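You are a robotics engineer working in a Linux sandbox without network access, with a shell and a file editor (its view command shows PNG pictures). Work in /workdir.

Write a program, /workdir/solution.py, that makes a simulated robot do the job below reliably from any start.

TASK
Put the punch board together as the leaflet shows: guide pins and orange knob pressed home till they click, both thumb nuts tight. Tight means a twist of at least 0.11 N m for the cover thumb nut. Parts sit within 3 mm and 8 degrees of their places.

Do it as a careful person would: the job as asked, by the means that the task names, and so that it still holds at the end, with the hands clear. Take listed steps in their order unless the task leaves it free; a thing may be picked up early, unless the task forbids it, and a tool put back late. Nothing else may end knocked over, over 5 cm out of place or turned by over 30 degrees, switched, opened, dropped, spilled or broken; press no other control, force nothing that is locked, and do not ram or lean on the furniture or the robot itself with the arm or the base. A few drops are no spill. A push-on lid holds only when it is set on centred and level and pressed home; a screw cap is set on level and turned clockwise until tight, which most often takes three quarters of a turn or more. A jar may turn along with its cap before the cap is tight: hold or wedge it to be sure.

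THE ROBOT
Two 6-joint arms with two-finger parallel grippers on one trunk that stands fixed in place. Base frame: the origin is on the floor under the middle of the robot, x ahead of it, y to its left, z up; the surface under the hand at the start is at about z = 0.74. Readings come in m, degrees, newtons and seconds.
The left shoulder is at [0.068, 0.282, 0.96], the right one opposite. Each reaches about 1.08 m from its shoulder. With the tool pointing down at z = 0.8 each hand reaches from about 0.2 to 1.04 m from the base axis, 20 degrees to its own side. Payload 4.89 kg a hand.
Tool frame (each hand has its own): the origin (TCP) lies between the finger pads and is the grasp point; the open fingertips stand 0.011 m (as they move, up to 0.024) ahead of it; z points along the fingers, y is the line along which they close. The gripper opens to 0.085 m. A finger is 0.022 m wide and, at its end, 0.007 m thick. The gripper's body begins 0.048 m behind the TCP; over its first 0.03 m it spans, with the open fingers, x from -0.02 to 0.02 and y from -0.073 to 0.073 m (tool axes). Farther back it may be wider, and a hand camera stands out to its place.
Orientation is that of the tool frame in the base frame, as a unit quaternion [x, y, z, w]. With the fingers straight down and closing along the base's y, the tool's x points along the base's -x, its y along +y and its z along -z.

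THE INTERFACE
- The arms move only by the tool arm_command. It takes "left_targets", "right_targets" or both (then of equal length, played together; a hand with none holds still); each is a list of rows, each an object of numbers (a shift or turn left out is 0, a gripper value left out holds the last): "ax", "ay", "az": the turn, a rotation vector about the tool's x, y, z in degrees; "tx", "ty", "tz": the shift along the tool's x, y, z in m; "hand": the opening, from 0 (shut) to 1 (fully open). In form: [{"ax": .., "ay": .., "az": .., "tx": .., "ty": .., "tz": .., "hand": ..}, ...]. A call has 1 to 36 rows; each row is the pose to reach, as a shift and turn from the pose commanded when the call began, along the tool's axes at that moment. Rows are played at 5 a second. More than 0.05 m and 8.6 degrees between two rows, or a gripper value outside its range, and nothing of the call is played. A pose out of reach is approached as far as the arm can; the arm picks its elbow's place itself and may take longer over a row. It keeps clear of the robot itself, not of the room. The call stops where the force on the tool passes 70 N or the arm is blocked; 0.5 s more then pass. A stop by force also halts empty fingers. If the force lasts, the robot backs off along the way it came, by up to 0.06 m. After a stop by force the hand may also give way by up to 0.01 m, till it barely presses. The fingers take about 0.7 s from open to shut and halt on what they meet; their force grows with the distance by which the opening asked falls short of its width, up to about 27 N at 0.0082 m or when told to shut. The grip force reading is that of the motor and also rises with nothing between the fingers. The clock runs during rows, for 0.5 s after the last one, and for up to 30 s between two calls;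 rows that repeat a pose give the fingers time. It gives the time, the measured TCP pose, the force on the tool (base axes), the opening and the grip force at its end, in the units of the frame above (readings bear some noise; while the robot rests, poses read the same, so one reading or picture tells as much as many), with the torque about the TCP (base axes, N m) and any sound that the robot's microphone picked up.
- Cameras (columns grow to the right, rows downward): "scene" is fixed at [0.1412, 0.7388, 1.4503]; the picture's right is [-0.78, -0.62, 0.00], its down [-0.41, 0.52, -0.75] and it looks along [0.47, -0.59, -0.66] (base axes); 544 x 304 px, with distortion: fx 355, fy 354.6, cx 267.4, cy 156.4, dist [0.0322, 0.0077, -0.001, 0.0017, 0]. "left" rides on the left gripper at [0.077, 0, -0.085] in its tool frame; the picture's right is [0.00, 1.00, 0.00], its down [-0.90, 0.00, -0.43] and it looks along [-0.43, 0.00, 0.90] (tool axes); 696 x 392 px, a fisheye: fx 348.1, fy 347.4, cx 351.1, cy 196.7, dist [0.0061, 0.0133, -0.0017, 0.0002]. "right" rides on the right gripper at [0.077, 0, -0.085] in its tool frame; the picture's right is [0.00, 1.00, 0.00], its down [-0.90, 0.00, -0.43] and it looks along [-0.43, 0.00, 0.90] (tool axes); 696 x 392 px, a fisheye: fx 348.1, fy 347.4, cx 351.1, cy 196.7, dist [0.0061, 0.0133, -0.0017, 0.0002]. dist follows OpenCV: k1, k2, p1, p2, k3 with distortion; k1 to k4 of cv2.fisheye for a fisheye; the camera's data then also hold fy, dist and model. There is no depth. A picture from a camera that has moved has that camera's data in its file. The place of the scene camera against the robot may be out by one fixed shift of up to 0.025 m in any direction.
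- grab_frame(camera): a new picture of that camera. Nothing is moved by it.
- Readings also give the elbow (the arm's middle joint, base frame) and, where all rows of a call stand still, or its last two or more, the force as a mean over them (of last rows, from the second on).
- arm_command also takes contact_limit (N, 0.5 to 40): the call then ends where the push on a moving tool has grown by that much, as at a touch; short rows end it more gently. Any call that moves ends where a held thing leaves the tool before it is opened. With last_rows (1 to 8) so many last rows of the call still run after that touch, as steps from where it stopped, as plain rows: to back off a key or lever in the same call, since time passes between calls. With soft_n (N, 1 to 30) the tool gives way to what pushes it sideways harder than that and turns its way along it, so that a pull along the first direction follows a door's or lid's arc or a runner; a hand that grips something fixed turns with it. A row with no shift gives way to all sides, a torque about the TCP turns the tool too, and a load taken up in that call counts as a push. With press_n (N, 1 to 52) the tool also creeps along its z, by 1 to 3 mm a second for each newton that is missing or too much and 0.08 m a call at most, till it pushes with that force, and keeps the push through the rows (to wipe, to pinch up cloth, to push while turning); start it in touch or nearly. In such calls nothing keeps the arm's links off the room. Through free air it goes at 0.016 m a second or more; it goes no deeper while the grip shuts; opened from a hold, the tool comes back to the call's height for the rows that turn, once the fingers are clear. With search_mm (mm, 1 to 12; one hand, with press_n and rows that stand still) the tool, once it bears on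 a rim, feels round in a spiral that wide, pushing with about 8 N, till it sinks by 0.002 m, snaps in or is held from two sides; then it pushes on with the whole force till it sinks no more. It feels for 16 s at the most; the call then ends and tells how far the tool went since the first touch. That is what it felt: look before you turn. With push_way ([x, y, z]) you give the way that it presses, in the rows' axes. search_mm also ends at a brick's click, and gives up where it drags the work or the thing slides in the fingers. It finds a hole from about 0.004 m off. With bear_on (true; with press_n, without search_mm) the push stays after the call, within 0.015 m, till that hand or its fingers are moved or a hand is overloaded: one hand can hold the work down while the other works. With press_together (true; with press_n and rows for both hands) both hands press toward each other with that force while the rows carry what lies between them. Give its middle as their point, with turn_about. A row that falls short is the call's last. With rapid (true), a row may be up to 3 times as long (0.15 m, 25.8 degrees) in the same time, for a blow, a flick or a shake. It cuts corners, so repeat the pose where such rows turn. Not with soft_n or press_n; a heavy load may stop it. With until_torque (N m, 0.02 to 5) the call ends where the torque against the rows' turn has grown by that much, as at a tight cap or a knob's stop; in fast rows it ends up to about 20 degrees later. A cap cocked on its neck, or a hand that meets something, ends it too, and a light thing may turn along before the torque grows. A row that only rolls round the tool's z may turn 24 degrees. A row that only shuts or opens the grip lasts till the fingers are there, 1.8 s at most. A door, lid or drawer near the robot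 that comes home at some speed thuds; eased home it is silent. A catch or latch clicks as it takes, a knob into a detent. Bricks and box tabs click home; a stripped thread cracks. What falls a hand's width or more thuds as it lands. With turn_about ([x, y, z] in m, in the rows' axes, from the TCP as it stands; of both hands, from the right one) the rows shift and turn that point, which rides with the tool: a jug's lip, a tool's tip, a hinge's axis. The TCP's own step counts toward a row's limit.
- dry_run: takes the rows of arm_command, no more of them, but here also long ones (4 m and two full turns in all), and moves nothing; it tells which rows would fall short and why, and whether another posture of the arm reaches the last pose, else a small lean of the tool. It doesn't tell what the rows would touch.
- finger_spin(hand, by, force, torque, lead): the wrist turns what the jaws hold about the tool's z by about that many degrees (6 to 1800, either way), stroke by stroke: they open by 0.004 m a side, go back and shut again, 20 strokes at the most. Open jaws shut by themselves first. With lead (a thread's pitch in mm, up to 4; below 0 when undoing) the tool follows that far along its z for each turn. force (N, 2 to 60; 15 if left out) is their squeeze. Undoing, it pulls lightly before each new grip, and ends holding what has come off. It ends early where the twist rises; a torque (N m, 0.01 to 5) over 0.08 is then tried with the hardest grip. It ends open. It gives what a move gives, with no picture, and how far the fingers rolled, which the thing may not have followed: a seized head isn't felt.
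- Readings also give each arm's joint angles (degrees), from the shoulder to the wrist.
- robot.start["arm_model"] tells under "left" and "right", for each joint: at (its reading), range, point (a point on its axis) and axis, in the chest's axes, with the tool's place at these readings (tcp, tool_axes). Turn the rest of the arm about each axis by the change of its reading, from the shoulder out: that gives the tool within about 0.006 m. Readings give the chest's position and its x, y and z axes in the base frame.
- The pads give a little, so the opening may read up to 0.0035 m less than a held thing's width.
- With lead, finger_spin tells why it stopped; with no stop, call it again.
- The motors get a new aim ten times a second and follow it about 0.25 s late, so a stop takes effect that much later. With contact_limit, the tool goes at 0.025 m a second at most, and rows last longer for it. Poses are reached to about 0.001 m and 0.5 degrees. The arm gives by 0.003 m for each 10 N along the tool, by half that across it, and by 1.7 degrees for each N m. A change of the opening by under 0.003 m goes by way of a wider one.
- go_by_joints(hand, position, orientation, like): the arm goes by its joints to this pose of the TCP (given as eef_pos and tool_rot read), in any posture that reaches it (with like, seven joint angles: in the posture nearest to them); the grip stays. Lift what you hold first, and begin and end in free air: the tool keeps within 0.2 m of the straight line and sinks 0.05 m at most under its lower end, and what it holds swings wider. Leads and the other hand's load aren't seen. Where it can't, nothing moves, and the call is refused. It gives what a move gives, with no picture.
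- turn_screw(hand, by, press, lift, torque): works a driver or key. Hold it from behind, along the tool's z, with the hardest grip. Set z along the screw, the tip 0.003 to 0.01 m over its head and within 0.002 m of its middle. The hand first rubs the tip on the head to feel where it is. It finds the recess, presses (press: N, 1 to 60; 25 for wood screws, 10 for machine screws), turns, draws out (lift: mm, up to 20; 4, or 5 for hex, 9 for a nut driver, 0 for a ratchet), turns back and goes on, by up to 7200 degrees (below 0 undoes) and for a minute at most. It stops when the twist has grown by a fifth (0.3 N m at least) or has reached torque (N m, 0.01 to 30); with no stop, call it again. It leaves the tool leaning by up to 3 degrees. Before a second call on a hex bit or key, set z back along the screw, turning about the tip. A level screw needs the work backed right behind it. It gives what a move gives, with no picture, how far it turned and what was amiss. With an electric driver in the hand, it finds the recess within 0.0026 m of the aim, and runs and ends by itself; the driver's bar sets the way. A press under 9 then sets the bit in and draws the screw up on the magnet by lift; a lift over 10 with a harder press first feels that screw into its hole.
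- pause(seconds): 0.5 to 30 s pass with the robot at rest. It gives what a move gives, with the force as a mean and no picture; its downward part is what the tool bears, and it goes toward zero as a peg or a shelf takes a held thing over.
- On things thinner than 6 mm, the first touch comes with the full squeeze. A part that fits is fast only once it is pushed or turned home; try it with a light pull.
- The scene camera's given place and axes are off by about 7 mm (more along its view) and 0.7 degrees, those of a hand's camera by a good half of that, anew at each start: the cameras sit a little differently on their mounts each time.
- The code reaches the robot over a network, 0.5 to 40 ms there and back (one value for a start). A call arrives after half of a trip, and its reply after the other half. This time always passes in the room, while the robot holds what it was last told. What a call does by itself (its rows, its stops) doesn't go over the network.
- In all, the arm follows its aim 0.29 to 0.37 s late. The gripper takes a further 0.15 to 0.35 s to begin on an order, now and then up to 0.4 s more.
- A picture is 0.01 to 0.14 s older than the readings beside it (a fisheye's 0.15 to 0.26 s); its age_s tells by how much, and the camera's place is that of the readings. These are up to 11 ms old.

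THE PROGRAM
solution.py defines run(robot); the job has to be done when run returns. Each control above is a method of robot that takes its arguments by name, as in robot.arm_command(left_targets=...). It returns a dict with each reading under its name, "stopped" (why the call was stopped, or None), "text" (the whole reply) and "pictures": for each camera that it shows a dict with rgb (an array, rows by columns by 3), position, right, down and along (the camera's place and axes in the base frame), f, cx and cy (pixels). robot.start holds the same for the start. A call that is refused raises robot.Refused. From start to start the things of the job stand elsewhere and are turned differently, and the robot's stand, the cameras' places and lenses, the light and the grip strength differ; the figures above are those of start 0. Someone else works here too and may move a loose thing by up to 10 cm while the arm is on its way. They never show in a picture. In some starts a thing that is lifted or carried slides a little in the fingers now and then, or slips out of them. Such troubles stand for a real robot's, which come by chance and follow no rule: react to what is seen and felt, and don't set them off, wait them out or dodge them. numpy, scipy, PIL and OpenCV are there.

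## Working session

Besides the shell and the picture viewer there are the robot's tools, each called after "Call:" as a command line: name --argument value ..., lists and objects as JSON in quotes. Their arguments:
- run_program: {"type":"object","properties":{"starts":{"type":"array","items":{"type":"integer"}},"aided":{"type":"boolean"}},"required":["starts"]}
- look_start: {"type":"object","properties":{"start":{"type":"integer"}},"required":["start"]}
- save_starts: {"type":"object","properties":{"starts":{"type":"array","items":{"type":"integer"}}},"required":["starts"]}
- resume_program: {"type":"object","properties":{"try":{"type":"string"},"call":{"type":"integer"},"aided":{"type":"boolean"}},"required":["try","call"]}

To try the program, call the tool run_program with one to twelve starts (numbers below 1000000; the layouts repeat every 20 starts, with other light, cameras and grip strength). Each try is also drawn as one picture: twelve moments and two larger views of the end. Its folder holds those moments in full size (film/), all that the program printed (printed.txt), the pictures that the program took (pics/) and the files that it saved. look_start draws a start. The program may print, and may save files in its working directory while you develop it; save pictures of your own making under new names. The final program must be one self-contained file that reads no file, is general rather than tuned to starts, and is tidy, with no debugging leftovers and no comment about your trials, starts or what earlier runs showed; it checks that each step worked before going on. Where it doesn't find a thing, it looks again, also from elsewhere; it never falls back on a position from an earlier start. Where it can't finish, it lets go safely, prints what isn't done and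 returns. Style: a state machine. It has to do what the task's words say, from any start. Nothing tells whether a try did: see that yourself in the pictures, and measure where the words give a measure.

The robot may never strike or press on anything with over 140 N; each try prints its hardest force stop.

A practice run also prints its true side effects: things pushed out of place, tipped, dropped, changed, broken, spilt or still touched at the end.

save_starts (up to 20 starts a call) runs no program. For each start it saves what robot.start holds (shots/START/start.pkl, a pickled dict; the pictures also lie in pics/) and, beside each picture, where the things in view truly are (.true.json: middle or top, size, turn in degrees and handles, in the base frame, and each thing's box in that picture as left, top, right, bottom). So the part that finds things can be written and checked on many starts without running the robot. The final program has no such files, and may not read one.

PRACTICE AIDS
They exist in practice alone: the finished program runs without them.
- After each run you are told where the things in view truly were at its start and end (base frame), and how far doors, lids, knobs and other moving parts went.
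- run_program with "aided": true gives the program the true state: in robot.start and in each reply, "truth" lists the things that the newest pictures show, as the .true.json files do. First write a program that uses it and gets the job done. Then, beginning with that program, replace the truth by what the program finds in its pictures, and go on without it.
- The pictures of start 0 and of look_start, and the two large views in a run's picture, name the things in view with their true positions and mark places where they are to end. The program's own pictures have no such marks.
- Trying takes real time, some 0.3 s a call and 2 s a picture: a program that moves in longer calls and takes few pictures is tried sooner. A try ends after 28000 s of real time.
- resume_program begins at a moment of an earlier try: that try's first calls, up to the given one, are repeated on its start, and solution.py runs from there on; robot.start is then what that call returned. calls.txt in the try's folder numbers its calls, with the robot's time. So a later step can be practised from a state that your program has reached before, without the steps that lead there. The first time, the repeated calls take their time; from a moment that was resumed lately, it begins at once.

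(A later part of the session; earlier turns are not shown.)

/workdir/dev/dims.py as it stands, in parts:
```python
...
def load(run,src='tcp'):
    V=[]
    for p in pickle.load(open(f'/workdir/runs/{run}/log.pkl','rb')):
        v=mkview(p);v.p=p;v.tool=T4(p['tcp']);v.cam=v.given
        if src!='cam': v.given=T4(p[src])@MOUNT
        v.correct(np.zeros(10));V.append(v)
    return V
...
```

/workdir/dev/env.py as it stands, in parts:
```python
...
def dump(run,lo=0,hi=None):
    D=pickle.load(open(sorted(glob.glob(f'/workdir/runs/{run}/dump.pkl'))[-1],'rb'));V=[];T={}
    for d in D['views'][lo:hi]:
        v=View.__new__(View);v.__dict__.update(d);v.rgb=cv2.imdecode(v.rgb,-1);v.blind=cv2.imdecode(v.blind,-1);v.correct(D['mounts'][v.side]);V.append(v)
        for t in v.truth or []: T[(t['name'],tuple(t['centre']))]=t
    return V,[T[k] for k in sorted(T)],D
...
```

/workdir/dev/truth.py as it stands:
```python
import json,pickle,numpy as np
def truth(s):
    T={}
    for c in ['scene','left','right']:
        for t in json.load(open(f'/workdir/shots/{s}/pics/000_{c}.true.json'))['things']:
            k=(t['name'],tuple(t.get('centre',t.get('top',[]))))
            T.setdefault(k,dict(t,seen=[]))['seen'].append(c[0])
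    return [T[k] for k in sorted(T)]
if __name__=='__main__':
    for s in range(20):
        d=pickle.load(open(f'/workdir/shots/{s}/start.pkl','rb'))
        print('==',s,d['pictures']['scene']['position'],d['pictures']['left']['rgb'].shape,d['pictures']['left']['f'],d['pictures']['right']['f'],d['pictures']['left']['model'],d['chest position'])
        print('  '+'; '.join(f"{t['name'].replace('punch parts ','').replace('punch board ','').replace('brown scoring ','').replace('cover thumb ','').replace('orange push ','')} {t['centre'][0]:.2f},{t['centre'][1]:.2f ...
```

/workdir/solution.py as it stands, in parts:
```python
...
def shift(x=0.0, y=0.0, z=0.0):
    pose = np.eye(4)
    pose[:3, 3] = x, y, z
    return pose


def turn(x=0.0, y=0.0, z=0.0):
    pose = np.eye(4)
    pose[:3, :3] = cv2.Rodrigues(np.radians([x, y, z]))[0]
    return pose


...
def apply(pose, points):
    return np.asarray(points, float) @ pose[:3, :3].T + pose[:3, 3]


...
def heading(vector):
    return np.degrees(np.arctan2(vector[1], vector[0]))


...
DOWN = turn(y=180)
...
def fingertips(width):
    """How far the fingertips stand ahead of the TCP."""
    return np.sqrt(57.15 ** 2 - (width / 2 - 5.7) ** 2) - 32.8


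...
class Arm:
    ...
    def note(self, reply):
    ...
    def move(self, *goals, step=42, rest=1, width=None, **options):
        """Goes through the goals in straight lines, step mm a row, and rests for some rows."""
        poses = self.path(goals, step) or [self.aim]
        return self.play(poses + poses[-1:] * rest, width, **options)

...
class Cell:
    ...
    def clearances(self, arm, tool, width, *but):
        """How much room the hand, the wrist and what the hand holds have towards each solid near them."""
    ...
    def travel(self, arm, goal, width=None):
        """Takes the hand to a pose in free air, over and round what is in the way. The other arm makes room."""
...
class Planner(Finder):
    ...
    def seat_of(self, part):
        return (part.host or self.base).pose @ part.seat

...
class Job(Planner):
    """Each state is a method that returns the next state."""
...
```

```bash
cd /workdir && cat src/h_plan.py src/i_job.py; cat build.py dev/devlog.py
```

```text
# ---------------------------------------------------------------- planning a grasp

Plan = namedtuple("Plan", "cost arm source hold target width opening", defaults=(np.inf,) + (None,) * 6)
LEANS = (0, 4, -4, 9, -9, 15, -15, 22, -22, 30, -30, 38, -38, 45, -45, 52, -52)


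class Planner(Finder):
    """Chooses the arm and the hold that take a part from where it lies to where it is wanted."""

    def seat_of(self, part):
        return (part.host or self.base).pose @ part.seat

    def hold(self, part, grip, way, floor, lying):
        """The tool's pose on the part, as deep as the floor and the ground under the lying poses allow."""
        x, y, low, high, _, width = grip
        tips = placed(way, (x, y, (low + high) / 2)) @ shift(z=min((high - low) / 2 + 3, 16))
        corners = [(a, side * (width / 2 + out), 0) for a in (-11, 11) for side in (-1, 1) for out in (0, 14)]
        tips = shift(z=max(0, floor - apply(tips, corners)[:, 2].min())) @ tips
        for pose in lying:
            points, up = apply(pose @ tips, corners), (pose @ tips)[2, :3] * (1, 0, 1)
            tips = tips @ shift(*up * max(0, (self.ground(points, 2) + 1.6 - points[:, 2]).max()) / (up @ up + 1e-6))
        touched = apply(inv(tips), [(x, y, z) for z in np.arange(low, high, 0.25)])
        bite = 0.25 * np.sum((np.abs(touched[:, 0]) < 11) & (touched[:, 2] < 0))
        return tips @ shift(z=-fingertips(width)), 25 / bite ** 2 if bite > 2.4 else np.inf

    def strain(self, arm, tool, rise):
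        """How awkward it is for the arm to come down to a pose; infinite if it can't."""
        tilt, raised = angle(tool[:3, 2], -UP), shift(z=rise) @ tool
        if tilt > 56 or abs(tool[2, 1]) > 0.66 or not (arm.reaches(tool) and arm.reaches(raised)):
            return np.inf
        stretch, _, roll, _ = arm.posture(raised)
        return (tilt / 30) ** 2 + 4 * tool[2, 1] ** 2 + (roll / 220) ** 2 + max(0, stretch - 795) / 30

    def squeeze(self, arm, tool, opening, part):
        """How tight it is round the hand on its way down to a pose; infinite if it would touch something."""
        room = np.concatenate([self.clearances(arm, shift(z=z) @ tool, opening, part) for z in (0, 15)])
        return 0.5 * np.exp(-room / 2).sum() if room.min() > 0.7 else np.inf

    def easiest(self, arm, options, opening, part, bound):
        """The best of some options, each a cost, a tool pose and more, once the room round the hand is counted."""
        best = (bound,)
        for cost, tool, *more in sorted(options, key=lambda option: option[0]):
            if cost >= best[0]:
                break
            cost += self.squeeze(arm, tool, opening, part)
            if cost < best[0]:
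                best = (cost, tool, *more)
        return best if len(best) > 1 else None

    def plan(self, part, targets, seated, leans=LEANS):
        best, sources = Plan(), part.equals(part.pose)
        for lean, arm, grip, side, play in product(leans, self.arms, part.grips, (90,) if part.round else (90, -90), (14, 7)):
            way, width = turn(z=grip[4] + side) @ turn(y=lean) @ DOWN, grip[5]
            floor = part.floor - part.slack * (abs(lean) > 25) if targets[0][2, 2] > 0.7 else -np.inf
            picks = []
            for source in sources:
                if (source @ way)[2, 2] < -0.55:
                    hold, cost = self.hold(part, grip, way, floor, [source] if seated else [targets[0], source])
                    cost += abs(lean) / 100 + 4 / play + self.strain(arm, source @ hold, 20)
                    picks.append((cost, source @ hold, source, hold))
            pick = self.easiest(arm, picks, width + play, part, best.cost)
            if pick and hand_shape(round(width + 3)).distances(apply(inv(pick[3]), part.shape.skin)).min() > 0.5:
                cost, _, source, hold = pick
                puts = [(cost + self.strain(arm, target @ hold, part.stroke + 5), target @ hold, target) for target in targets]
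                put = self.easiest(arm, puts, width + 8, part, best.cost)
                if put:
                    best = Plan(put[0], arm, source, hold, put[2], width, width + play)
        return best

    def free_spot(self, part):
        """A level place with room for the part, as handy for both arms as there is."""
        middle = np.mean([board.pose[:3, 3] for board in self.boards], 0)
        spots = np.array([middle + (x, y, 0) for x in range(-160, 130, 10) for y in range(-420, 421, 10)])
        spots[:, 2] = self.ground(spots, part.shape.radius + 12)
        level = (spots[:, 2] == self.ground(spots, -part.shape.radius)) & (spots[:, 2] < TABLE + 8)
        room = np.min([thing.shape.distances(apply(inv(thing.pose), spots + 5 * UP))[:, int(thing in self.boards):].min(1)
                       for thing in self.things(part)], 0) - part.shape.radius
        far = np.max([np.linalg.norm((spots - arm.shoulder)[:, :2], axis=1) for arm in self.arms], 0)
        cost = 1000 * ~level + 8 * np.maximum(45 - room, 0) + np.maximum(far, 780) + 0.05 * np.linalg.norm(spots - middle, axis=1)
        return spots[np.argmin(cost)]

    def plan_to_seat(self, part):
        return self.plan(part, part.equals(self.seat_of(part)), True, LEANS[:1] if isinstance(part, Nut) else LEANS)

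    def plan_to_table(self, part):
        """A plan to lay the part down at a handy spot: the right way up, or else nearer to that."""
        if isinstance(part, (Pin, Stylus)):
            rests = part.rests
        else:
            ways = part.rests[1:] + part.fallen + tuple(inv(rest) for rest in part.fallen if isinstance(part, Fence))
            rests = part.rests[:1] + tuple(rest for rest in ways if part.pose[2, 2] - 0.2 < rest[2, 2] < 0.7)
        spot = shift(*self.free_spot(part))
        for rest in rests:
            targets = [spot @ turn(z=yaw) @ part.resting(rest) for yaw in range(0, 360, 30)]
            if part.round and rest is not UPRIGHT:
                targets = [target @ turn(z=90) for target in targets]
            plan = self.plan(part, targets, False, LEANS if rest[2, 2] > 0.7 else range(-150, 151, 15))
            if plan.arm:
                return plan
        return Plan()


# ---------------------------------------------------------------- the job, as a state machine

class Stuck(Exception):
    """The job can't go on."""


class Job(Planner):
    """Each state is a method that returns the next state."""

    def __init__(self, robot):
        super().__init__(robot)
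        self.views, self.part, self.way = [], None, None

    def sweep(self):
        views = []
        for arm in self.arms:
            stops = [(610, -20), (760, -15), (885, 10)]
            for y in (490, 280, 80):
                for x, pitch in stops:
                    self.travel(arm, arm.drawn_in(shift(x, y * arm.sign, TABLE + 195) @ turn(y=-pitch) @ DOWN), 85)
                    views.append(arm.view())
                stops.reverse()
        return views

    def nearest_arm(self, point):
        return min(self.arms, key=lambda arm: np.linalg.norm(point - arm.shoulder))

    def move_base(self, pose):
        for part in self.parts:
            if part.done:
                part.pose = pose @ inv(self.base.pose) @ part.pose
        self.base.pose = pose

    def survey(self):
        self.views = self.sweep()
        self.find_base(self.views)
        self.find_leaflet(self.views)
        return self.tune_cameras

    def tune_cameras(self):
        for arm in reversed(self.arms):
            own = [view for view in self.views if view.side == arm.side]
            for stance in ((300, 0, -12), (250, 0, 0, 22), (240, -70), (270, -130),
                           (250, 0, 20), (250, 0, 0, -22), (270, 70), (240, 130)):
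                own += self.look(arm, apply(self.base.pose, (0, 15, 10)), *stance)
            showing = [view for view in own if Trace(view, self.base.shape, self.base.pose).share > 0.5]
            self.base.pose, arm.mount, score = calibrate(self.base.shape, self.base.pose, showing, arm.mount)
            log(arm.side, len(showing), self.base.pose, arm.mount, score)  #DEV
            for view in own:
                view.correct(arm.mount)
            self.views = [view for view in self.views if view.side != arm.side] + own
        return self.take_stock

    def take_stock(self):
        for board in self.boards:
            self.find_board(board, self.views)
        self.find_parts(self.parts, self.views)
        return self.next_part

    def next_part(self):
        self.part = next((part for part in self.parts if not part.done), None)
        return self.locate if self.part else self.finish

    def locate(self):
        part = self.part
        part.tries += 1
        if part.tries > 3 or part.pose is None:
            raise Stuck(part.name)
        arm = self.nearest_arm(part.middle)
        distance = 175 + 0.6 * part.shape.radius
        self.views = self.look(arm, part.middle, distance, 0, 0, 22) + self.look(arm, part.middle, distance, 0, 0, -22)
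        pose, score = self.recognise(part, part.pose, self.views)
        if score < SEEN:
            self.find_parts([part], self.views, part.middle[:2] - 150, part.middle[:2] + 150)
            return self.locate
        part.pose = self.settled(part, pose, score, self.views)
        log('located', part.pose)  #DEV
        return self.pick

    def pick(self):
        part = self.part
        plan, then = self.plan_to_seat(part), self.insert
        if not plan.arm:
            plan, then = self.plan_to_table(part), self.lay_down
        if not plan.arm:
            raise Stuck("no hold")
        self.way = plan
        arm = part.arm = plan.arm
        tool = plan.source @ plan.hold
        log('plan', then.__name__, plan.cost, arm.side, 'hold', plan.hold, 'pick', tool, 'put', plan.target @ plan.hold, plan.opening)  #DEV
        up = unit(tool[2, :3] * (1, 0, 1))
        top = apply(part.pose, part.shape.skin)[:, 2].max()
        rise = top + 14 - apply(tool, (0, 0, 24))[2]
        self.travel(arm, arm.drawn_in(tool @ shift(*up * (rise + 20))), plan.opening)
        view = arm.view()
        log('hover', *fit(part.shape, part.pose, [view], (.5, .5, .5, 1, 1, 1), (3, 2), self.around(part, part.middle)))  #DEV
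        arm.move(arm.drawn_in(tool @ shift(*up * (rise - 8))), step=10)
        reply = arm.move(tool, step=3, contact_limit=4)
        log('down', reply['stopped'], inv(tool) @ arm.tool, arm.force)  #DEV
        arm.grip(0)
        part.in_hand = inv(arm.tool) @ plan.source
        part.in_hand = shift(y=inv(plan.hold)[1, 3] - part.in_hand[1, 3]) @ placed(inv(plan.hold), part.in_hand[:3, 3])
        self.held = part
        log('gripped', arm.width, arm.force, part.in_hand)  #DEV
        self.in_hand_dev()  #DEV
        arm.move(arm.aim @ shift(*up * 20), step=5)
        arm.move(arm.drawn_in(shift(z=30) @ arm.aim), step=15, rest=2)
        self.in_hand_dev()  #DEV
        if arm.width < plan.width - 4.5:
            raise Stuck("lost")
        return then

    def in_hand_dev(self):
        part, arm = self.part, self.part.arm
        view = arm.view()
        pivot = arm.tool @ shift(z=15)
        pose, score = fit(part.shape, arm.tool @ part.in_hand, [view], (2, .3, 2, .5, 4, .5), pivot=pivot)
        d = inv(pivot) @ pose @ inv(part.in_hand) @ shift(z=15)
        log('inhand', d[:3, 3], turn_of(d), score, 'w', arm.width, 'expect', apply(arm.tool @ part.in_hand, part.shape.middle), devtruth(part, arm.tool))
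        return view

    def lay_down(self):
        part, arm = self.part, self.part.arm
        tool = self.way.target @ inv(part.in_hand)
        self.travel(arm, shift(z=60) @ tool)
        arm.move(shift(z=8) @ tool, step=15)
        reply = arm.move(shift(z=-2) @ tool, step=1, contact_limit=2)
        log('laid', reply['stopped'], (arm.tool - tool)[:3, 3], arm.force)  #DEV
        arm.grip(self.way.width + 10)
        part.pose, self.held = self.way.target, None
        arm.move(shift(z=70) @ tool, step=15)
        return self.locate

    def insert(self):
        part, arm = self.part, self.part.arm
        seat = self.way.target

        def over(height):
            return shift(z=height) @ seat @ inv(part.in_hand)

        def report(tag, reply):
            log(tag, str(reply['stopped'])[:60], (arm.tool @ part.in_hand - seat)[:3, 3], 'F', arm.force, 'w', arm.width, reply.get('sound'))

        self.travel(arm, arm.drawn_in(over(TABLE + 100 - seat[2, 3])))
        arm.move(over(max(part.stroke + 6, TABLE + 72 - seat[2, 3])), step=15, rest=2)
        view = self.in_hand_dev()  #DEV
        part.pose = arm.tool @ part.in_hand
        log('base at hover', *fit(self.base.shape, self.base.pose, [view], LEVEL, others=[p for p in self.parts if p.done or p is part]))  #DEV
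        report('hover', arm.move(over(part.stroke + 5), step=10))
        reply = arm.move(over(max(part.stroke - 5, -1)), step=1, contact_limit=4)
        report('entry', reply)
        if not reply["stopped"]:
            reply = arm.move(over(-3), step=1.5, contact_limit=4)
            report('home', reply)
        if (arm.tool @ part.in_hand - seat)[2, 3] > part.stroke - 2.5:
            report('search', arm.move(press_n=8, search_mm=3, push_way=(-arm.tool[2, :3]).tolist()))
        if isinstance(part, (Pin, Knob)):
            for force in (12, 20, 30):
                reply = arm.move(rest=8, press_n=force, push_way=(-arm.tool[2, :3]).tolist())
                report('press %d' % force, reply)
                if 'click' in reply['text']:
                    break
        if isinstance(part, Nut):
            for _ in range(2):
                reply = arm.note(self.robot.finger_spin(hand=arm.side, by=1440, force=15, torque=0.16, lead=1.0))
                report('spin', reply)
                if reply['stopped']:
                    break
        arm.grip(self.way.width + 8)
        part.pose, self.held = seat, None
        arm.move(shift(z=15) @ arm.aim, step=5)
        arm.move(arm.drawn_in(shift(z=70) @ arm.aim), step=20)
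        return self.check

    def check(self):
        part, arm = self.part, self.part.arm
        views = self.look(arm, part.middle, 200, 0, 0, 22) + self.look(arm, part.middle, 200, 0, 0, -22)
        pose, score = fit(self.base.shape, self.base.pose, views, LEVEL, others=[p for p in self.parts if p.done or p is part])
        log('base', pose, score)  #DEV
        self.move_base(pose)
        part.pose, part.done = self.seat_of(part), True
        for p in self.parts:
            if p.done:
                pose, score = fit(p.shape, p.pose, views, LOOSE, others=self.around(p, p.middle))
                log('   seat', p.name, inv(self.base.pose) @ pose, score, devtruth(p, p.pose) if p is part else '')  #DEV
                if p is part and isinstance(p, Die):
                    p.pose = fit(p.shape, p.pose, views, LEVEL, others=[self.base])[0]
        return self.next_part

    def finish(self):
        for arm in self.arms:
            self.travel(arm, arm.home, 85)


def run(robot):
    robot = devwrap(robot)  #DEV
    job = Job(robot)
    state = job.survey
    state = devresume(job, state)  #DEV
    try:
        while state:
            devstate(job, state)  #DEV
            state = state()
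    except Stuck as trouble:
        print("Not done:", trouble)
    finally: devsave(job)  #DEV
import sys,glob,pickle,re
src=''.join(open(f).read() for f in sorted(glob.glob('/workdir/src/*.py')))
a=sys.argv[1:]
if a and a[0]=='final': out=''.join(l for l in src.splitlines(True) if '#DEV' not in l)
else:
    out=src+'\n\n'+open('/workdir/dev/devlog.py').read()
    if a and not a[0].endswith('.py'):
        S=pickle.load(open(f'/workdir/runs/{a[0]}/dump.pkl','rb'))['snaps'];s=[s for s in S if s['n']==int(a[1])][0];print(s['state'],s['part']);out+='_RESUME=%r\n'%pickle.dumps(s)
    if a and a[-1].endswith('.py'): out+=open(a[-1]).read()
open('/workdir/solution.py','w').write(out);compile(out,'s','exec')
import pickle,time
np.set_printoptions(suppress=True,linewidth=250,precision=2)
_LOG=[];_VIEWS=[];_TRUTH=[];_ST=dict(t=0,n=0,t0=time.time())
def ps(p): return 'None' if p is None else '(%.1f %.1f %.1f | %.1f %.1f %.1f)'%(*p[:3,3],*Rotation.from_matrix(p[:3,:3]).as_euler('ZYX',degrees=True))
def log(*a):
    s='[%d t%.0f v%d] '%(_ST['n'],_ST['t'],len(_VIEWS))+' '.join(ps(x) if getattr(x,'shape',0)==(4,4) else '%.2f'%x if isinstance(x,(float,np.floating)) else str(x) for x in a)
    if _ST.get('echo'): print(s)
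    elif _ST.get('live'): open('log.txt','a').write(s+'\n')
def devnote(arm,r):
    _ST['t']=r.get('t',0)
    if r is not arm.robot.start:
        _ST['n']+=1;_ST['live']=1;open('replies.txt','a').write('#%d %s\n'%(_ST['n'],' | '.join(l for l in r['text'].split('\n') if not l.startswith(('chest','left_' if arm.side=='right' else 'right_','truth')) and 'elbow' not in l)))
def devview(arm,v):
    v.n=len(_VIEWS);v.width=arm.width;v.t=_ST['t'];v.state=_ST.get('state')
    d=dict(v.__dict__);d['rgb']=cv2.imencode('.png',v.rgb)[1];d['blind']=cv2.imencode('.png',v.blind)[1];d['truth']=_ST.get('truth');_VIEWS.append(d)
def devwrap(robot):
    g=robot.grab_frame;_ST['truth']=robot.start.get('truth');_ST['live']=1
    class W:
        start=dict({'arm_model':{'left':{'point':[[.06,.42,0]]},'right':{'point':[[.06,-.42,0]]}}},**(robot.start if 'left_eef_pos' in robot.start else robot.pause(seconds=.5)))
        def __getattr__(s,k): return getattr(robot,k)
        def grab_frame(s,**k):
            r=g(**k);_ST['n']+=1;_ST['truth']=r.get('truth');return r
    return W()
def devsave(c):
    log('real',time.time()-_ST['t0'],'cpu',time.process_time())
    pickle.dump(dict(views=_VIEWS,mounts={a.side:a.mount for a in c.arms},snaps=_TRUTH),open('dump.pkl','wb'))


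_KEY={'die':'die b','spring':'spring','notch':'notch','inch':'inch f','centim':'centim','head':'head','thumb':'thumb','knob':'knob','pin':'guide','stylus':'stylus'}
def devtruth(p,near):
    k=[_KEY[k] for k in _KEY if k in p.name][0];tr=[t for t in _ST.get('truth') or [] if k in t['name']]
    if not tr: return ''
    t=min(tr,key=lambda t:np.linalg.norm(np.array(t['centre'])*1000-near[:3,3]));return 'TRUE %s tilt %s z %s'%((np.array(t['centre'])*1000).round(),t['tilt'],t['foot_top_z'])
_RESUME=None
def devstate(j,state):
    _ST['state']=state.__name__;log('STATE',state.__name__,j.part.name if j.part else '')
    simple=lambda o:{k:v for k,v in o.__dict__.items() if v is None or isinstance(v,(np.ndarray,int,float,bool,str,np.bool_))}
    ev=[j.base,j.leaflet,*j.boards,*j.parts]
    _TRUTH.append(dict(n=_ST['n'],v=len(_VIEWS),state=state.__name__,things=[simple(t) for t in ev],job=simple(j),arms=[p.arm and p.arm.side for p in j.parts],mounts=[a.mount for a in j.arms],openings=[a.opening for a in j.arms],
        part=j.part and j.parts.index(j.part),held=bool(j.held),way=j.way and tuple(j.way._replace(arm=j.way.arm.side))))
def devrestore(j,s):
    A={a.side:a for a in j.arms};j.__dict__.update(s['job'])
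    for t,d in zip([j.base,j.leaflet,*j.boards,*j.parts],s['things']): t.__dict__.update({k:v for k,v in d.items() if k!='seat'})
    for p,a in zip(j.parts,s['arms']): p.arm=A.get(a)
    for a,m,o in zip(j.arms,s['mounts'],s['openings']): a.mount=m;a.opening=o
    j.part=None if s['part'] is None else j.parts[s['part']];j.held=j.part if s['held'] else None
    if s['way']: j.way=Plan(*s['way']);j.way=j.way._replace(arm=A[j.way.arm])
    return getattr(j,s['state'])
def devresume(j,state):
    if not _RESUME: return state
    s=pickle.loads(_RESUME);_ST['n']=s['n'];return devrestore(j,s)
```

```bash
cd /workdir && for s in 31 36 40; do echo == $s; grep -n -i -E "click|sound|thud|crack" runs/010_start$s/replies.txt | sed -E 's/(left|right)_(eef_pos|tool_rot|joint angles|moment|grip_force)[^|]*\|//g' | cut -c1-420 | head -12; done; grep -E "^#(334|335) " runs/010_start31/replies.txt | cut -c1-1200
```

```text
== 31
== 36
== 40
#334 t: 727.8 | right_eef_pos: [0.7252, 0.0053, 0.8249] | right_tool_rot: [0.911, 0.412, -0.001, 0.004] | right_force: [-0.6, -0.7, 0.0] | right_mean force: [0.19, 0.15, -0.02] | right_moment: [0.01, 0.02, 0.03] | right_width: 0.0325 | right_grip_force: 0.0 | right_joint angles: [23.0, 49.8, 0.0, 65.5, 115.2, 90.6, 154.3] | fingers rolled: 1080.0 | strokes: 7
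#335 t: 789.3 | right_eef_pos: [0.7262, 0.006, 0.8241] | right_tool_rot: [0.911, 0.411, -0.005, 0.0] | right_force: [0.3, 0.3, -0.2] | right_mean force: [-0.27, -0.2, -0.13] | right_moment: [0.0, -0.01, -0.01] | right_width: 0.0325 | right_grip_force: 0.0 | right_joint angles: [22.8, 50.2, 0.0, 64.8, 114.4, 89.9, 154.2] | fingers rolled: 900.0 | strokes: 6
```

```bash
cd /workdir && grep -E "press|spin" runs/010_start31/log.txt | cut -c1-170; echo; grep -E "press|spin" runs/010_start36/log.txt | cut -c1-170; ls runs/010_start31; head -c 1500 runs/010_start31/calls.txt
```

```text
[116 t244 v48] press 12 None [ 0.65 -0.27  3.79] F [-2.34  1.3   9.01] w 5.70 None
[117 t246 v48] press 20 None [ 1.82 -0.49 -3.71] F [-0.84  1.95 15.46] w 5.70 None
[118 t249 v48] press 30 None [ 2.03 -0.47 -4.51] F [-3.62  4.02 28.36] w 5.70 None
[145 t295 v56] press 12 None [ 0.16 -0.06  3.79] F [-1.97  1.61  9.68] w 6.00 None
[146 t298 v56] press 20 None [ 1.2  -0.03 -3.6 ] F [-0.87  2.2  15.56] w 6.00 None
[147 t300 v56] press 30 None [ 1.28 -0.03 -3.71] F [-4.31  4.4  28.96] w 6.00 None
[334 t728 v112] spin None [-0.41  0.1   5.29] F [ 0.19  0.15 -0.02] w 32.50 None
[335 t789 v112] spin None [0.31 0.9  4.49] F [-0.27 -0.2  -0.13] w 32.50 None
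[361 t900 v120] spin None [-0.37 -1.21  4.31] F [0.   0.3  0.12] w 32.60 None
[362 t962 v120] spin None [ 0.09 -0.63  2.21] F [ 0.21 -0.14  0.09] w 32.60 None
[389 t1012 v128] press 12 None [0.18 1.21 5.1 ] F [-1.52  2.96 10.32] w 29.40 None
[390 t1015 v128] press 20 None [0.32 2.47 3.8 ] F [-3.64  4.04 18.37] w 29.40 None
[391 t1017 v128] press 30 None [ 1.76  3.47 -0.6 ] F [-2.84  6.19 26.8 ] w 29.40 None

[117 t256 v48] press 12 None [ 0.13 -0.98  3.75] F [-0.78  1.74  9.09] w 5.90 None
[118 t259 v48] press 20 None [ 0.35 -2.1  -4.35] F [-1.99  0.06 15.12] w 5.90 None
[119 t261 v48] press 30 None [ 0.43 -1.98 -4.35] F [-5.91  1.95 28.92] w 5.90 None
[146 t310 v56] press 12 None [ 0.59 -1.82  3.35] F [-2.11  1.27  9.85] w 5.60 None
[147 t312 v56] press 20 None [ 0.82 -2.62 -4.15] F [-2.75 -0.35 15.36] w 5.60 None
[148 t314 v56] press 30 None [ 0.92 -2.62 -4.15] F [-5.29  0.08 28.8 ] w 5.60 None
[337 t788 v112] spin None [ 0.24 -0.02  5.35] F [-0.06  0.1   0.  ] w 32.80 None
[338 t850 v112] spin None [0.06 0.14 4.26] F [-0.58  0.25  0.04] w 32.80 None
[364 t959 v120] spin None [-0.16  0.32  3.76] F [ 0.4  -0.11 -0.07] w 32.80 None
[365 t1022 v120] spin None [-0.23  0.07  2.06] F [ 0.18  0.01 -0.01] w 32.80 None
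[392 t1072 v128] press 12 None [-0.07  0.21  3.55] F [-2.6  -0.38 10.68] w 30.10 None
[393 t1075 v128] press 20 None [0.17 1.26 2.85] F [-3.9  -0.13 18.32] w 30.10 None
[394 t1077 v128] press 30 None [ 0.33  2.13 -0.35] F [-5.66  2.39 27.11] w 30.10 None
calls.txt
dump.pkl
film
film.png
log.txt
pics
printed.txt
replies.txt
solution.py
1 2.9 s arm_command
2 5.7 s arm_command
3 5.7 s grab_frame
4 8.0 s arm_command
5 8.0 s grab_frame
6 10.2 s arm_command
7 10.2 s grab_frame
8 12.7 s arm_command
9 12.7 s grab_frame
10 14.9 s arm_command
11 14.9 s grab_frame
12 17.2 s arm_command
13 17.2 s grab_frame
14 19.6 s arm_command
15 19.6 s grab_frame
16 21.9 s arm_command
17 21.9 s grab_frame
18 24.1 s arm_command
19 24.1 s grab_frame
20 28.6 s arm_command
21 31.0 s arm_command
22 31.0 s grab_frame
23 33.3 s arm_command
24 33.3 s grab_frame
25 35.5 s arm_command
26 35.5 s grab_frame
27 38.1 s arm_command
28 38.1 s grab_frame
29 40.4 s arm_command
30 40.4 s grab_frame
31 42.6 s arm_command
32 42.6 s grab_frame
33 45.1 s arm_command
34 45.1 s grab_frame
35 47.3 s arm_command
36 47.3 s grab_frame
37 49.6 s arm_command
38 49.6 s grab_frame
39 60.8 s arm_command
40 60.8 s grab_frame
41 63.1 s arm_command
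42 63.1 s grab_frame
43 66.8 s arm_command
44 66.8 s grab_frame
45 70.1 s arm_command
46 70.1 s grab_frame
47 75.4 s arm_command
48 75.4 s grab_frame
49 77.9 s arm_command
50 77.9 s grab_frame
51 81.6 s arm_command
52 81.6 s grab_frame
53 84.9 s arm_command
54 84.9 s grab_frame
55 93.6 s arm_command
56 97.7 s arm_command
57 97.7 s grab_frame
58 100.0 s arm_command
59 100.0 s grab_frame
60 103.7 s arm_command
61 103.7 s grab_frame
62 106.9 s arm_command
63 106.9 s grab_frame
64 112.3 s arm_command
65 112.3 s grab_frame
66 114.8 s arm_command
67 114.8 s grab_frame
68 118.5 s arm_command
69 118.5 s grab_frame
70 121.8 s arm_co
```

View /workdir/runs/010_start31/film.png

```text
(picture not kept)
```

```bash
cd /workdir && grep -E "STATE" runs/010_start31/log.txt | awk '{print $1,$5,$6,$7,$8}' | tr '\n' ';' ; echo; sed -n 1,200p dev/env.py | cut -c1-220; ls tmp | head -80 | tr '\n' ' '
```

```text
[0 survey   ;[38 tune_cameras   ;[71 take_stock   ;[71 next_part   ;[71 locate die block ;[75 pick die block ;[84 insert die block ;[93 check die block ;[97 next_part die block ;[97 locate left guide pin;[101 pick left guide pin;[110 insert left guide pin;[121 check left guide pin;[125 next_part left guide pin;[125 locate right guide pin;[129 pick right guide pin;[138 insert right guide pin;[150 check right guide pin;[154 next_part right guide pin;[154 locate left spring ;[158 pick left spring ;[167 insert left spring ;[176 check left spring ;[180 next_part left spring ;[180 locate right spring ;[184 pick right spring ;[193 insert right spring ;[202 check right spring ;[206 next_part right spring ;[206 locate notch punch ;[211 pick notch punch ;[220 insert notch punch ;[229 check notch punch ;[233 next_part notch punch ;[233 locate inch fence ;[238 pick inch fence ;[247 insert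 inch fence ;[256 check inch fence ;[260 next_part inch fence ;[260 locate centimetre fence ;[264 pick centimetre fence ;[273 insert centimetre fence ;[282 check centimetre fence ;[286 next_part centimetre fence ;[286 locate head cover ;[291 pick head cover ;[301 insert head cover ;[310 check head cover ;[314 next_part head cover ;[314 locate left thumb nut;[319 pick left thumb nut;[328 insert left thumb nut;[338 check left thumb nut;[342 next_part left thumb nut;[342 locate right thumb nut;[346 pick right thumb nut;[355 insert right thumb nut;[365 check right thumb nut;[369 next_part right thumb nut;[369 locate orange knob ;[373 pick orange knob ;[382 insert orange knob ;[394 check orange knob ;[398 next_part orange knob ;[398 locate stylus  ;[402 pick stylus  ;[411 insert stylus  ;[420 check stylus  ;[424 next_part stylus  ;[424 finish   ;
import sys,pickle,glob,time,json,os
sys.path.insert(0,'/workdir/dev')
from mont import mont,crop
from truth import truth
for _f in sorted(glob.glob('/workdir/src/*.py')): exec(compile(open(_f).read(),_f,'exec'))
np.set_printoptions(suppress=True,linewidth=200,precision=2)
def T4(t):
    T=shift(*t[0]*1000);T[:3,:3]=t[1];return T
def closeups():
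    V=[];m=pickle.load(open('/workdir/tmp/m9t.pkl','rb'))
    for run in('004_start9','005_start9'):
        for p in pickle.load(open(f'/workdir/runs/{run}/log.pkl','rb')):
            tool=T4(p['tcp']);v=View(p,tool@CAMERA);v.tool=tool;v.tag=p['tag'];v.side=p['hand'];v.correct(m[v.side]);v.mask(hand_shape(85,False),tool,5);V.append(v)
    return lambda *t:[v for v in V if v.tag in t]
def draw(view,shape,pose,k=3,r=None,g=.6,others=(),size=None,dots=True):
    t=Trace(view,shape,pose,others)
    if len(t.points)<2: return np.zeros((10,10,3),np.uint8)
    t.search(2);lo,hi=t.pixels.min(0),t.pixels.max(0);c=(lo+hi)/2
    r=r or (hi-lo).max()/2+8
    if size: k=size/2/r
    im=np.ascontiguousarray(crop(view.rgb,c,r,k,g))
    for p,q,o in zip(t.pixels,t.quality,t.offset) if dots else ():
        x=(p-c+r)*k;cv2.circle(im,(int(x[0]*16),int(x[1]*16)),12,(0,255,0) if q>.4 and abs(o)<.8 else (255,0,0),-1,cv2.LINE_AA,4)
    return im
def ps(p): return '(%.1f %.1f %.1f | %.1f %.1f %.1f)'%(*p[:3,3],*Rotation.from_matrix(p[:3,:3]).as_euler('ZYX',degrees=True))
class Fake:
    def __init__(s,n): s.start=pickle.load(open(f'/workdir/shots/{n%20}/start.pkl','rb'))
def survey(s,run='006'):
    D,T=pickle.load(open(glob.glob(f'/workdir/runs/*_start{s}/survey.pkl')[0],'rb'));V=[]
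    for d in D: v=View.__new__(View);v.__dict__.update(d);V.append(v)
    return V,T
exec(open('/workdir/dev/devlog.py').read())
def dump(run,lo=0,hi=None):
    D=pickle.load(open(sorted(glob.glob(f'/workdir/runs/{run}/dump.pkl'))[-1],'rb'));V=[];T={}
    for d in D['views'][lo:hi]:
        v=View.__new__(View);v.__dict__.update(d);v.rgb=cv2.imdecode(v.rgb,-1);v.blind=cv2.imdecode(v.blind,-1);v.correct(D['mounts'][v.side]);V.append(v)
        for t in v.truth or []: T[(t['name'],tuple(t['centre']))]=t
    return V,[T[k] for k in sorted(T)],D
SETS=[0,1,2,23,24,5,26,7,8,29,30,31,32,13,34,35,36,17,38,39]
def dataset(s):
    if s<20:
        V,T=survey(s);m=pickle.load(open('/workdir/tmp/cal.pkl','rb'))[s]
        for v in V: v.correct(m[v.side]);v.state='cal' if v.tag=='cal' else 'survey'
    else: V,T,_=dump(f'009_start{s}')
    for v in V: v.blind[:]=0;v.mask(hand_shape(85,False),v.tool,7)
    return V,T
a.png b.png c.png cal.pkl d.png det0.pkl det1.pkl m9.pkl m9i.pkl m9t.pkl o0 o1 p0 p1 r0.png r1.png r2.png worlds.pkl 
```

```bash
cd /workdir && cat > build.py <<'EOF'
"""build.py [final] | [RUN:CALL ...] [extra.py]"""
import sys,glob,pickle,re
src=''.join(open(f).read() for f in sorted(glob.glob('/workdir/src/*.py')))
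a=sys.argv[1:]
if a and a[0]=='final': out=''.join(l for l in src.splitlines(True) if '#DEV' not in l)
else:
    out=src+'\n\n'+open('/workdir/dev/devlog.py').read();R=[]
    for x in a:
        if ':' in x:
            run,n=x.split(':');S=pickle.load(open(f'/workdir/runs/{run}/dump.pkl','rb'))['snaps'];s=[s for s in S if s['n']==int(n)][-1]
            t=[float(l.split()[1]) for l in open(f'/workdir/runs/{run}/calls.txt') if l.split()[0]==n][0]
            print(s['state'],s['part'],t);R.append((t,s))
    if R: out+='_RESUME=%r\n'%pickle.dumps(R)
    if a and a[-1].endswith('.py'): out+=open(a[-1]).read()
open('/workdir/solution.py','w').write(out);compile(out,'s','exec')
EOF
python3 - <<'EOF'
p='/workdir/dev/devlog.py';s=open(p).read()
s=s.replace("s=pickle.loads(_RESUME);_ST","s=min(pickle.loads(_RESUME),key=lambda r:abs(r[0]-j.robot.start['t']))[1];_ST")
open(p,'w').write(s)
EOF
cat > dev/x1.py <<'EOF'

def extra(r): return ' | '.join(l for l in r['text'].split('\n') if not l.startswith(('chest','left_','right_','truth','t:')))[:300]
def xpress(j,arm,top,forces,off=3.5):
    tool=shift(*top)@turn(z=heading(top-arm.shoulder))@DOWN@shift(0,off,-fingertips(0))
    j.travel(arm,shift(z=40)@tool,0)
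    arm.move(shift(z=8)@tool,step=10)
    r=arm.move(shift(z=-6)@tool,step=1,contact_limit=3);print('touch',(arm.tool-tool)[:3,3],arm.force,extra(r))
    for k in range(40):
        r=arm.note(j.robot.arm_command(**{arm.side+'_targets':[dict(tz=.001)]*4}))
        print(k,(arm.tool-tool)[:3,3],arm.force,'%.1f'%arm.width,extra(r),[q for q in r if not q.startswith(('left','right','chest'))] if extra(r) else '')
        if arm.force[2]>forces: break
    arm.note(j.robot.arm_command(**{arm.side+'_targets':[dict(tz=-.01*i) for i in range(1,6)]}))
def xpin(j):
    p=j.parts[1];xpress(j,p.arm,apply(j.seat_of(p),(0,0,37.5+4)),48)
def xend(j):
    for p in j.parts[9:11]:
        arm=p.arm;s=j.seat_of(p);tool=shift(*s[:3,3])@shift(z=4.5+24)@turn(z=heading(s[:3,3]-arm.shoulder))@DOWN
        tool=max([tool@turn(z=a) for a in range(-90,91,15)],key=lambda t:j.clearances(arm,t,36,p).clip(0,8).sum())
        j.travel(arm,shift(z=50)@tool,36);r=arm.move(tool,step=3,contact_limit=4);print('down',extra(r))
        for k in range(3):
            r=arm.note(j.robot.finger_spin(hand=arm.side,by=900,force=15,torque=0.16,lead=1.0));print('spin',r['t'],(arm.tool-tool)[:3,3],extra(r),r['stopped'],[q for q in r if not q.startswith(('left','right','chest'))])
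            if r['stopped'] or 'twist' in r['text']: break
        arm.move(shift(z=50)@arm.aim,step=10)
    p=j.parts[11];xpress(j,p.arm,apply(j.seat_of(p),(0,0,25+6)),50,0)
Job.check=xpin;Job.finish=xend
EOF
python3 build.py 010_start31:121 010_start31:424 dev/x1.py; python3 -c "
import pickle;s=pickle.load(open('/workdir/shots/0/start.pkl','rb'));print(s['arm_model']['left']['range'])"
```

```text
check 1 254.7
finish None 1076.8
[[-170.0, 170.0], [-95.0, 112.0], [0.0, 0.0], [2.0, 164.0], [-66.0, 273.0], [-170.0, 170.0], [-175.0, 175.0]]
```

Call:
resume_program --try "010_start31" --call 121 --aided true

```text
start 31: the program ran to its end; ended at 305 s after 33 calls; force stops 0; side effects: none; picture: runs/011_start31/film.png
truly, at the start (base frame, m): punch board base middle [0.663, 0.037, 0.772], turned -160.0 degrees; die block middle [0.659, 0.37, 0.753], turned 168.0 degrees; coil spring middle [0.814, 0.231, 0.747], turned -12.0 degrees; inch fence middle [0.498, 0.353, 0.745], turned -79.0 degrees; coil spring middle [0.593, 0.466, 0.747], turned 177.0 degrees; centimetre fence middle [0.826, 0.504, 0.745], turned -39.0 degrees; notch punch middle [0.602, -0.376, 0.757], turned -111.0 degrees; head cover middle [0.508, -0.182, 0.758], turned 79.0 degrees; brown scoring stylus middle [0.746, -0.356, 0.8], turned -88.0 degrees; guide pin middle [0.575, 0.42, 0.765], turned -90.0 degrees; guide pin middle [0.575, 0.37, 0.765], turned -90.0 degrees; cover thumb nut middle [0.905, -0.272, 0.747], turned 45.0 degrees; cover thumb nut middle [0.654, -0.433, 0.747], turned 62.0 degrees; orange push knob middle [0.705, -0.238, 0.759], turned -35.0 degrees; first punch parts board middle [0.645, 0.325, 0.749], turned -90.0 degrees; second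 punch parts board middle [0.658, -0.265, 0.754], turned -88.0 degrees
truly, at the end (base frame, m): punch board base middle [0.66, 0.039, 0.772], turned -159.0 degrees; die block middle [0.675, -0.002, 0.752], turned -159.0 degrees; coil spring middle [0.814, 0.231, 0.747], turned -12.0 degrees; inch fence middle [0.498, 0.353, 0.745], turned -79.0 degrees; coil spring middle [0.593, 0.466, 0.747], turned 177.0 degrees; centimetre fence middle [0.826, 0.504, 0.745], turned -39.0 degrees; notch punch middle [0.602, -0.376, 0.757], turned -111.0 degrees; head cover middle [0.508, -0.182, 0.758], turned 79.0 degrees; brown scoring stylus middle [0.746, -0.356, 0.8], turned -88.0 degrees; guide pin middle [0.575, 0.42, 0.765], turned -90.0 degrees; guide pin middle [0.692, -0.008, 0.769], turned -106.0 degrees; cover thumb nut middle [0.905, -0.272, 0.747], turned 45.0 degrees; cover thumb nut middle [0.654, -0.433, 0.747], turned 62.0 degrees; orange push knob middle [0.705, -0.238, 0.759], turned -35.0 degrees; punch board leaflet middle [0.945, 0.033, 0.873], turned -93.0 degrees; second punch parts board middle [0.658, -0.265, 0.754], turned -88.0 degrees
.45 -0.78] [-0.98 -0.46 24.89] 0.1 left joints allow a turn about the tool's z of: [160.0, -180.0] ['stopped', 'text', 't', 'truth', 'pictures']
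14 [ 1.5  -1.65 -0.98] [-0.16  0.34 26.61] 0.1 left joints allow a turn about the tool's z of: [160.0, -180.0] ['stopped', 'text', 't', 'truth', 'pictures']
15 [ 1.6  -2.05 -0.98] [-0.15  0.13 28.5 ] 0.1 left joints allow a turn about the tool's z of: [160.0, -180.0] ['stopped', 'text', 't', 'truth', 'pictures']
16 [ 2.7  -2.35 -0.98] [ 0.37 -0.18 29.92] 0.1 left joints allow a turn about the tool's z of: [160.0, -180.0] ['stopped', 'text', 't', 'truth', 'pictures']
17 [ 2.9  -2.45 -1.08] [ 0.59 -0.13 31.81] 0.1 left joints allow a turn about the tool's z of: [160.0, -180.0] ['stopped', 'text', 't', 'truth', 'pictures']
18 [ 2.9  -2.45 -1.08] [ 0.58 -0.43 31.75] 0.1 left joints allow a turn about the tool's z of: [160.0, -180.0] ['stopped', 'text', 't', 'truth', 'pictures']
19 [ 2.9  -2.35 -1.18] [ 0.91 -1.66 35.21] 0.1 left joints allow a turn about the tool's z of: [160.0, -180.0] ['stopped', 'text', 't', 'truth', 'pictures']
20 [ 3.3  -2.25 -1.38] [ 0.94 -1.38 37.18] 0.1 left joints allow a turn about the tool's z of: [160.0, -180.0] ['stopped', 'text', 't', 'truth', 'pictures']
21 [ 4.8  -2.45 -1.58] [ 2.12 -0.95 38.15] 0.1 left joints allow a turn about the tool's z of: [160.0, -180.0] ['stopped', 'text', 't', 'truth', 'pictures']
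22 [ 4.8  -2.45 -1.58] [ 3.19 -1.4  40.09] 0.1 left joints allow a turn about the tool's z of: [160.0, -180.0] ['stopped', 'text', 't', 'truth', 'pictures']
23 [ 5.   -2.45 -1.68] [ 2.92 -0.8  42.12] 0.1 left joints allow a turn about the tool's z of: [160.0, -180.0] ['stopped', 'text', 't', 'truth', 'pictures']
24 [ 5.6  -2.55 -1.78] [ 3.31 -0.93 43.22] 0.1 left joints allow a turn about the tool's z of: [160.0, -180.0] ['stopped', 'text', 't', 'truth', 'pictures']
25 [ 5.6  -2.55 -1.78] [ 3.43 -1.17 43.28] 0.1 left joints allow a turn about the tool's z of: [160.0, -180.0] ['stopped', 'text', 't', 'truth', 'pictures']
26 [ 5.7  -2.35 -1.88] [ 4.33 -2.04 45.56] 0.1 left joints allow a turn about the tool's z of: [160.0, -180.0] ['stopped', 'text', 't', 'truth', 'pictures']
27 [ 5.9  -2.35 -1.98] [ 4.06 -2.35 47.17] 0.1 left joints allow a turn about the tool's z of: [160.0, -180.0] ['stopped', 'text', 't', 'truth', 'pictures']
28 [ 6.2  -2.15 -2.28] [ 3.95 -2.52 48.71] 0.1 left joints allow a turn about the tool's z of: [160.0, -180.0] ['stopped', 'text', 't', 'truth', 'pictures']
```

```bash
cd /workdir && cut -c1-90 runs/011_start31/printed.txt | head -16; sed -n 3,5p runs/011_start31/replies.txt | cut -c1-700; grep -E "^\[(11[0-9]) " runs/010_start31/log.txt | cut -c1-200; ls runs; ls runs/004_start9/pics | head -30 | tr '\n' ' '
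```

```text
touch [-0.1  -0.05  0.22] [-0.7  0.3  1.2] left joints allow a turn about the tool's z of:
0 [ 0.   -0.05  0.12] [-0.11  0.3   2.48] 0.1 left joints allow a turn about the tool's z 
1 [ 0.2  -0.25  0.02] [-0.64  0.25  6.43] 0.1 left joints allow a turn about the tool's z 
2 [ 0.4  -0.65  0.22] [-0.3  -0.15  7.91] 0.1 left joints allow a turn about the tool's z 
3 [ 0.4  -0.65  0.22] [-0.48  0.17  7.79] 0.1 left joints allow a turn about the tool's z 
4 [ 0.3  -0.45  0.12] [-0.05  0.1  10.32] 0.1 left joints allow a turn about the tool's z 
5 [ 0.4  -0.15 -0.08] [-0.27 -0.15 12.  ] 0.1 left joints allow a turn about the tool's z 
6 [ 0.8  -1.05 -0.18] [ 0.17  0.13 13.8 ] 0.1 left joints allow a turn about the tool's z 
7 [ 0.5  -0.35 -0.28] [ 0.18 -0.56 15.67] 0.1 left joints allow a turn about the tool's z 
8 [ 0.5  -0.25 -0.28] [-0.15 -0.47 15.52] 0.1 left joints allow a turn about the tool's z 
9 [ 0.3  -0.75 -0.48] [ 0.25  0.05 17.72] 0.1 left joints allow a turn about the tool's z 
10 [ 1.1  -1.05 -0.48] [-0.34 -0.55 19.18] 0.1 left joints allow a turn about the tool's z
11 [ 0.8  -1.15 -0.48] [ 0.67 -0.14 21.42] 0.1 left joints allow a turn about the tool's z
12 [ 1.1  -1.55 -0.68] [-0.46 -0.03 23.35] 0.1 left joints allow a turn about the tool's z
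13 [ 1.4  -1.45 -0.78] [-0.98 -0.46 24.89] 0.1 left joints allow a turn about the tool's z
14 [ 1.5  -1.65 -0.98] [-0.16  0.34 26.61] 0.1 left joints allow a turn about the tool's z
#124 t: 262.5 | left_eef_pos: [0.6935, -0.0045, 0.8116] | left_tool_rot: [0.293, 0.956, -0.001, 0.0] | left_force: [-0.7, 0.3, 1.2] | left_moment: [0.02, 0.0, -0.02] | left_width: 0.0001 | left_grip_force: 20.8 | left_joint angles: [23.7, 47.1, 0.0, 72.9, 119.9, 89.9, -10.4] | left joints allow a turn about the tool's z of: [160.0, -180.0] | stopped in row 12 (left hand): the force on the tool changed by as much as was asked; the commanded pose now lies on the row's line, as far along as the tool got
#125 t: 263.9 | left_eef_pos: [0.6936, -0.0045, 0.8115] | left_tool_rot: [0.293, 0.956, -0.001, 0.0] | left_force: [-0.2, 0.3, 2.7] | left_mean force: [-0.11, 0.3, 2.48] | left_moment: [-0.01, 0.02, 0.0] | left_width: 0.0001 | left_grip_force: 20.4 | left_joint angles: [23.7, 47.1, 0.0, 72.9, 119.9, 89.9, -10.4] | left joints allow a turn about the tool's z of: [160.0, -180.0]
#126 t: 265.3 | left_eef_pos: [0.6938, -0.0047, 0.8114] | left_tool_rot: [0.293, 0.956, -0.001, 0.001] | left_force: [-0.4, 0.4, 5.9] | left_mean force: [-0.64, 0.25, 6.43] | left_moment: [0.03, 0.0, 0.0] | left_width: 0.0001 | left_grip_force: 20.9 | left_joint angles: [23.7, 47.1, 0.0, 72.9, 120.0, 89.9, -10.4] | left joints allow a turn about the tool's z of: [160.0, -180.0]
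[110 t231 v47] inhand [-0.29 -0.07 -0.54] [-0.03 -1.24 -0.  ] 0.59 w 5.70 expect [575.24 369.57 813.25] TRUE [575. 370. 814.] tilt 0 z [0.795, 0.833]
[110 t231 v47] STATE insert left guide pin
[113 t236 v48] inhand [-0.27 -0.06 -0.55] [-0.03 -1.31 -0.  ] 0.60 w 5.70 expect [690.96  -7.6  830.25] TRUE [691.  -8. 830.] tilt 0 z [0.811, 0.849]
[113 t236 v48] base at hover (659.7 38.8 739.9 | -159.0 -0.0 0.0) 0.83
[114 t239 v48] hover None [ 0.46  0.23 18.19] F [ 0.4 -1.4  0.4] w 5.70 None
[115 t242 v48] entry stopped in row 11 (left hand): the force on the tool changed [ 0.06 -0.27  9.59] F [ 0.6  0.1 -1.1] w 5.70 None
[116 t244 v48] press 12 None [ 0.65 -0.27  3.79] F [-2.34  1.3   9.01] w 5.70 None
[117 t246 v48] press 20 None [ 1.82 -0.49 -3.71] F [-0.84  1.95 15.46] w 5.70 None
[118 t249 v48] press 30 None [ 2.03 -0.47 -4.51] F [-3.62  4.02 28.36] w 5.70 None
002_start1
003_start9
004_start9
005_start9
006_start0
006_start1
006_start13
006_start17
006_start2
006_start5
006_start7
006_start8
007_start0
008_start0
009_start23
009_start24
009_start26
009_start29
009_start30
009_start31
009_start32
009_start34
009_start35
009_start36
009_start38
009_start39
010_start31
010_start36
010_start40
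011_start31
000_left.json 000_left.png 000_right.json 000_right.png 000_scene.json 000_scene.png 005_right.json 005_right.png 007_right.json 007_right.png 010_right.json 010_right.png 012_right.json 012_right.png 017_right.json 017_right.png 019_right.json 019_right.png 022_right.json 022_right.png 024_right.json 024_right.png 029_right.json 029_right.png 031_right.json 031_right.png 034_right.json 034_right.png 036_right.json 036_right.png 
```

```bash
cd /workdir && cat runs/010_start*/replies.txt | tr '|' '\n' | sed -E 's/^ //; s/^#[0-9]+ //; s/-?[0-9]+(\.[0-9]+)?/N/g' | sort | uniq -c | sort -rn | cut -c1-330
```

```text
    759 t: N 
    411 left_width: N 
    411 left_tool_rot: [N, N, N, N] 
    411 left_moment: [N, N, N] 
    411 left_joint angles: [N, N, N, N, N, N, N] 
    411 left_grip_force: N 
    411 left_force: [N, N, N] 
    411 left_eef_pos: [N, N, N] 
    383 left joints allow a turn about the tool's z of: [N, N]
    348 right_width: N 
    348 right_tool_rot: [N, N, N, N] 
    348 right_moment: [N, N, N] 
    348 right_joint angles: [N, N, N, N, N, N, N] 
    348 right_grip_force: N 
    348 right_force: [N, N, N] 
    348 right_eef_pos: [N, N, N] 
    320 right joints allow a turn about the tool's z of: [N, N]
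    274 left_mean force: [N, N, N] 
    232 right_mean force: [N, N, N] 
     28 left joints allow a turn about the tool's z of: [N, N] 
     20 right joints allow a turn about the tool's z of: [N, N] 
     18 stopped in row N (left hand): the force on the tool changed by as much as was asked; the commanded pose now lies on the row's line, as far along as the tool got
     15 stopped in row N (right hand): the force on the tool changed by as much as was asked; the commanded pose now lies on the row's line, as far along as the tool got
      8 strokes: N
      8 fingers rolled: N 
      6 heard: snap
      2 the right tool went since the first touch: [N, N, N] 
      2 the right tool went since the first touch: [N, N, N]
      2 the left tool went since the first touch: [N, N, N] 
      2 the left tool went since the first touch: [N, N, N]
      2 stopped in row N (right hand): it sank and bears again, or is held from two sides; the commanded pose is now the measured one
      2 stopped in row N (left hand): it sank and bears again, or is held from two sides; the commanded pose is now the measured one
      1 stopped in row N (right hand): the held thing left the tool; the commanded pose is now the measured one
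```

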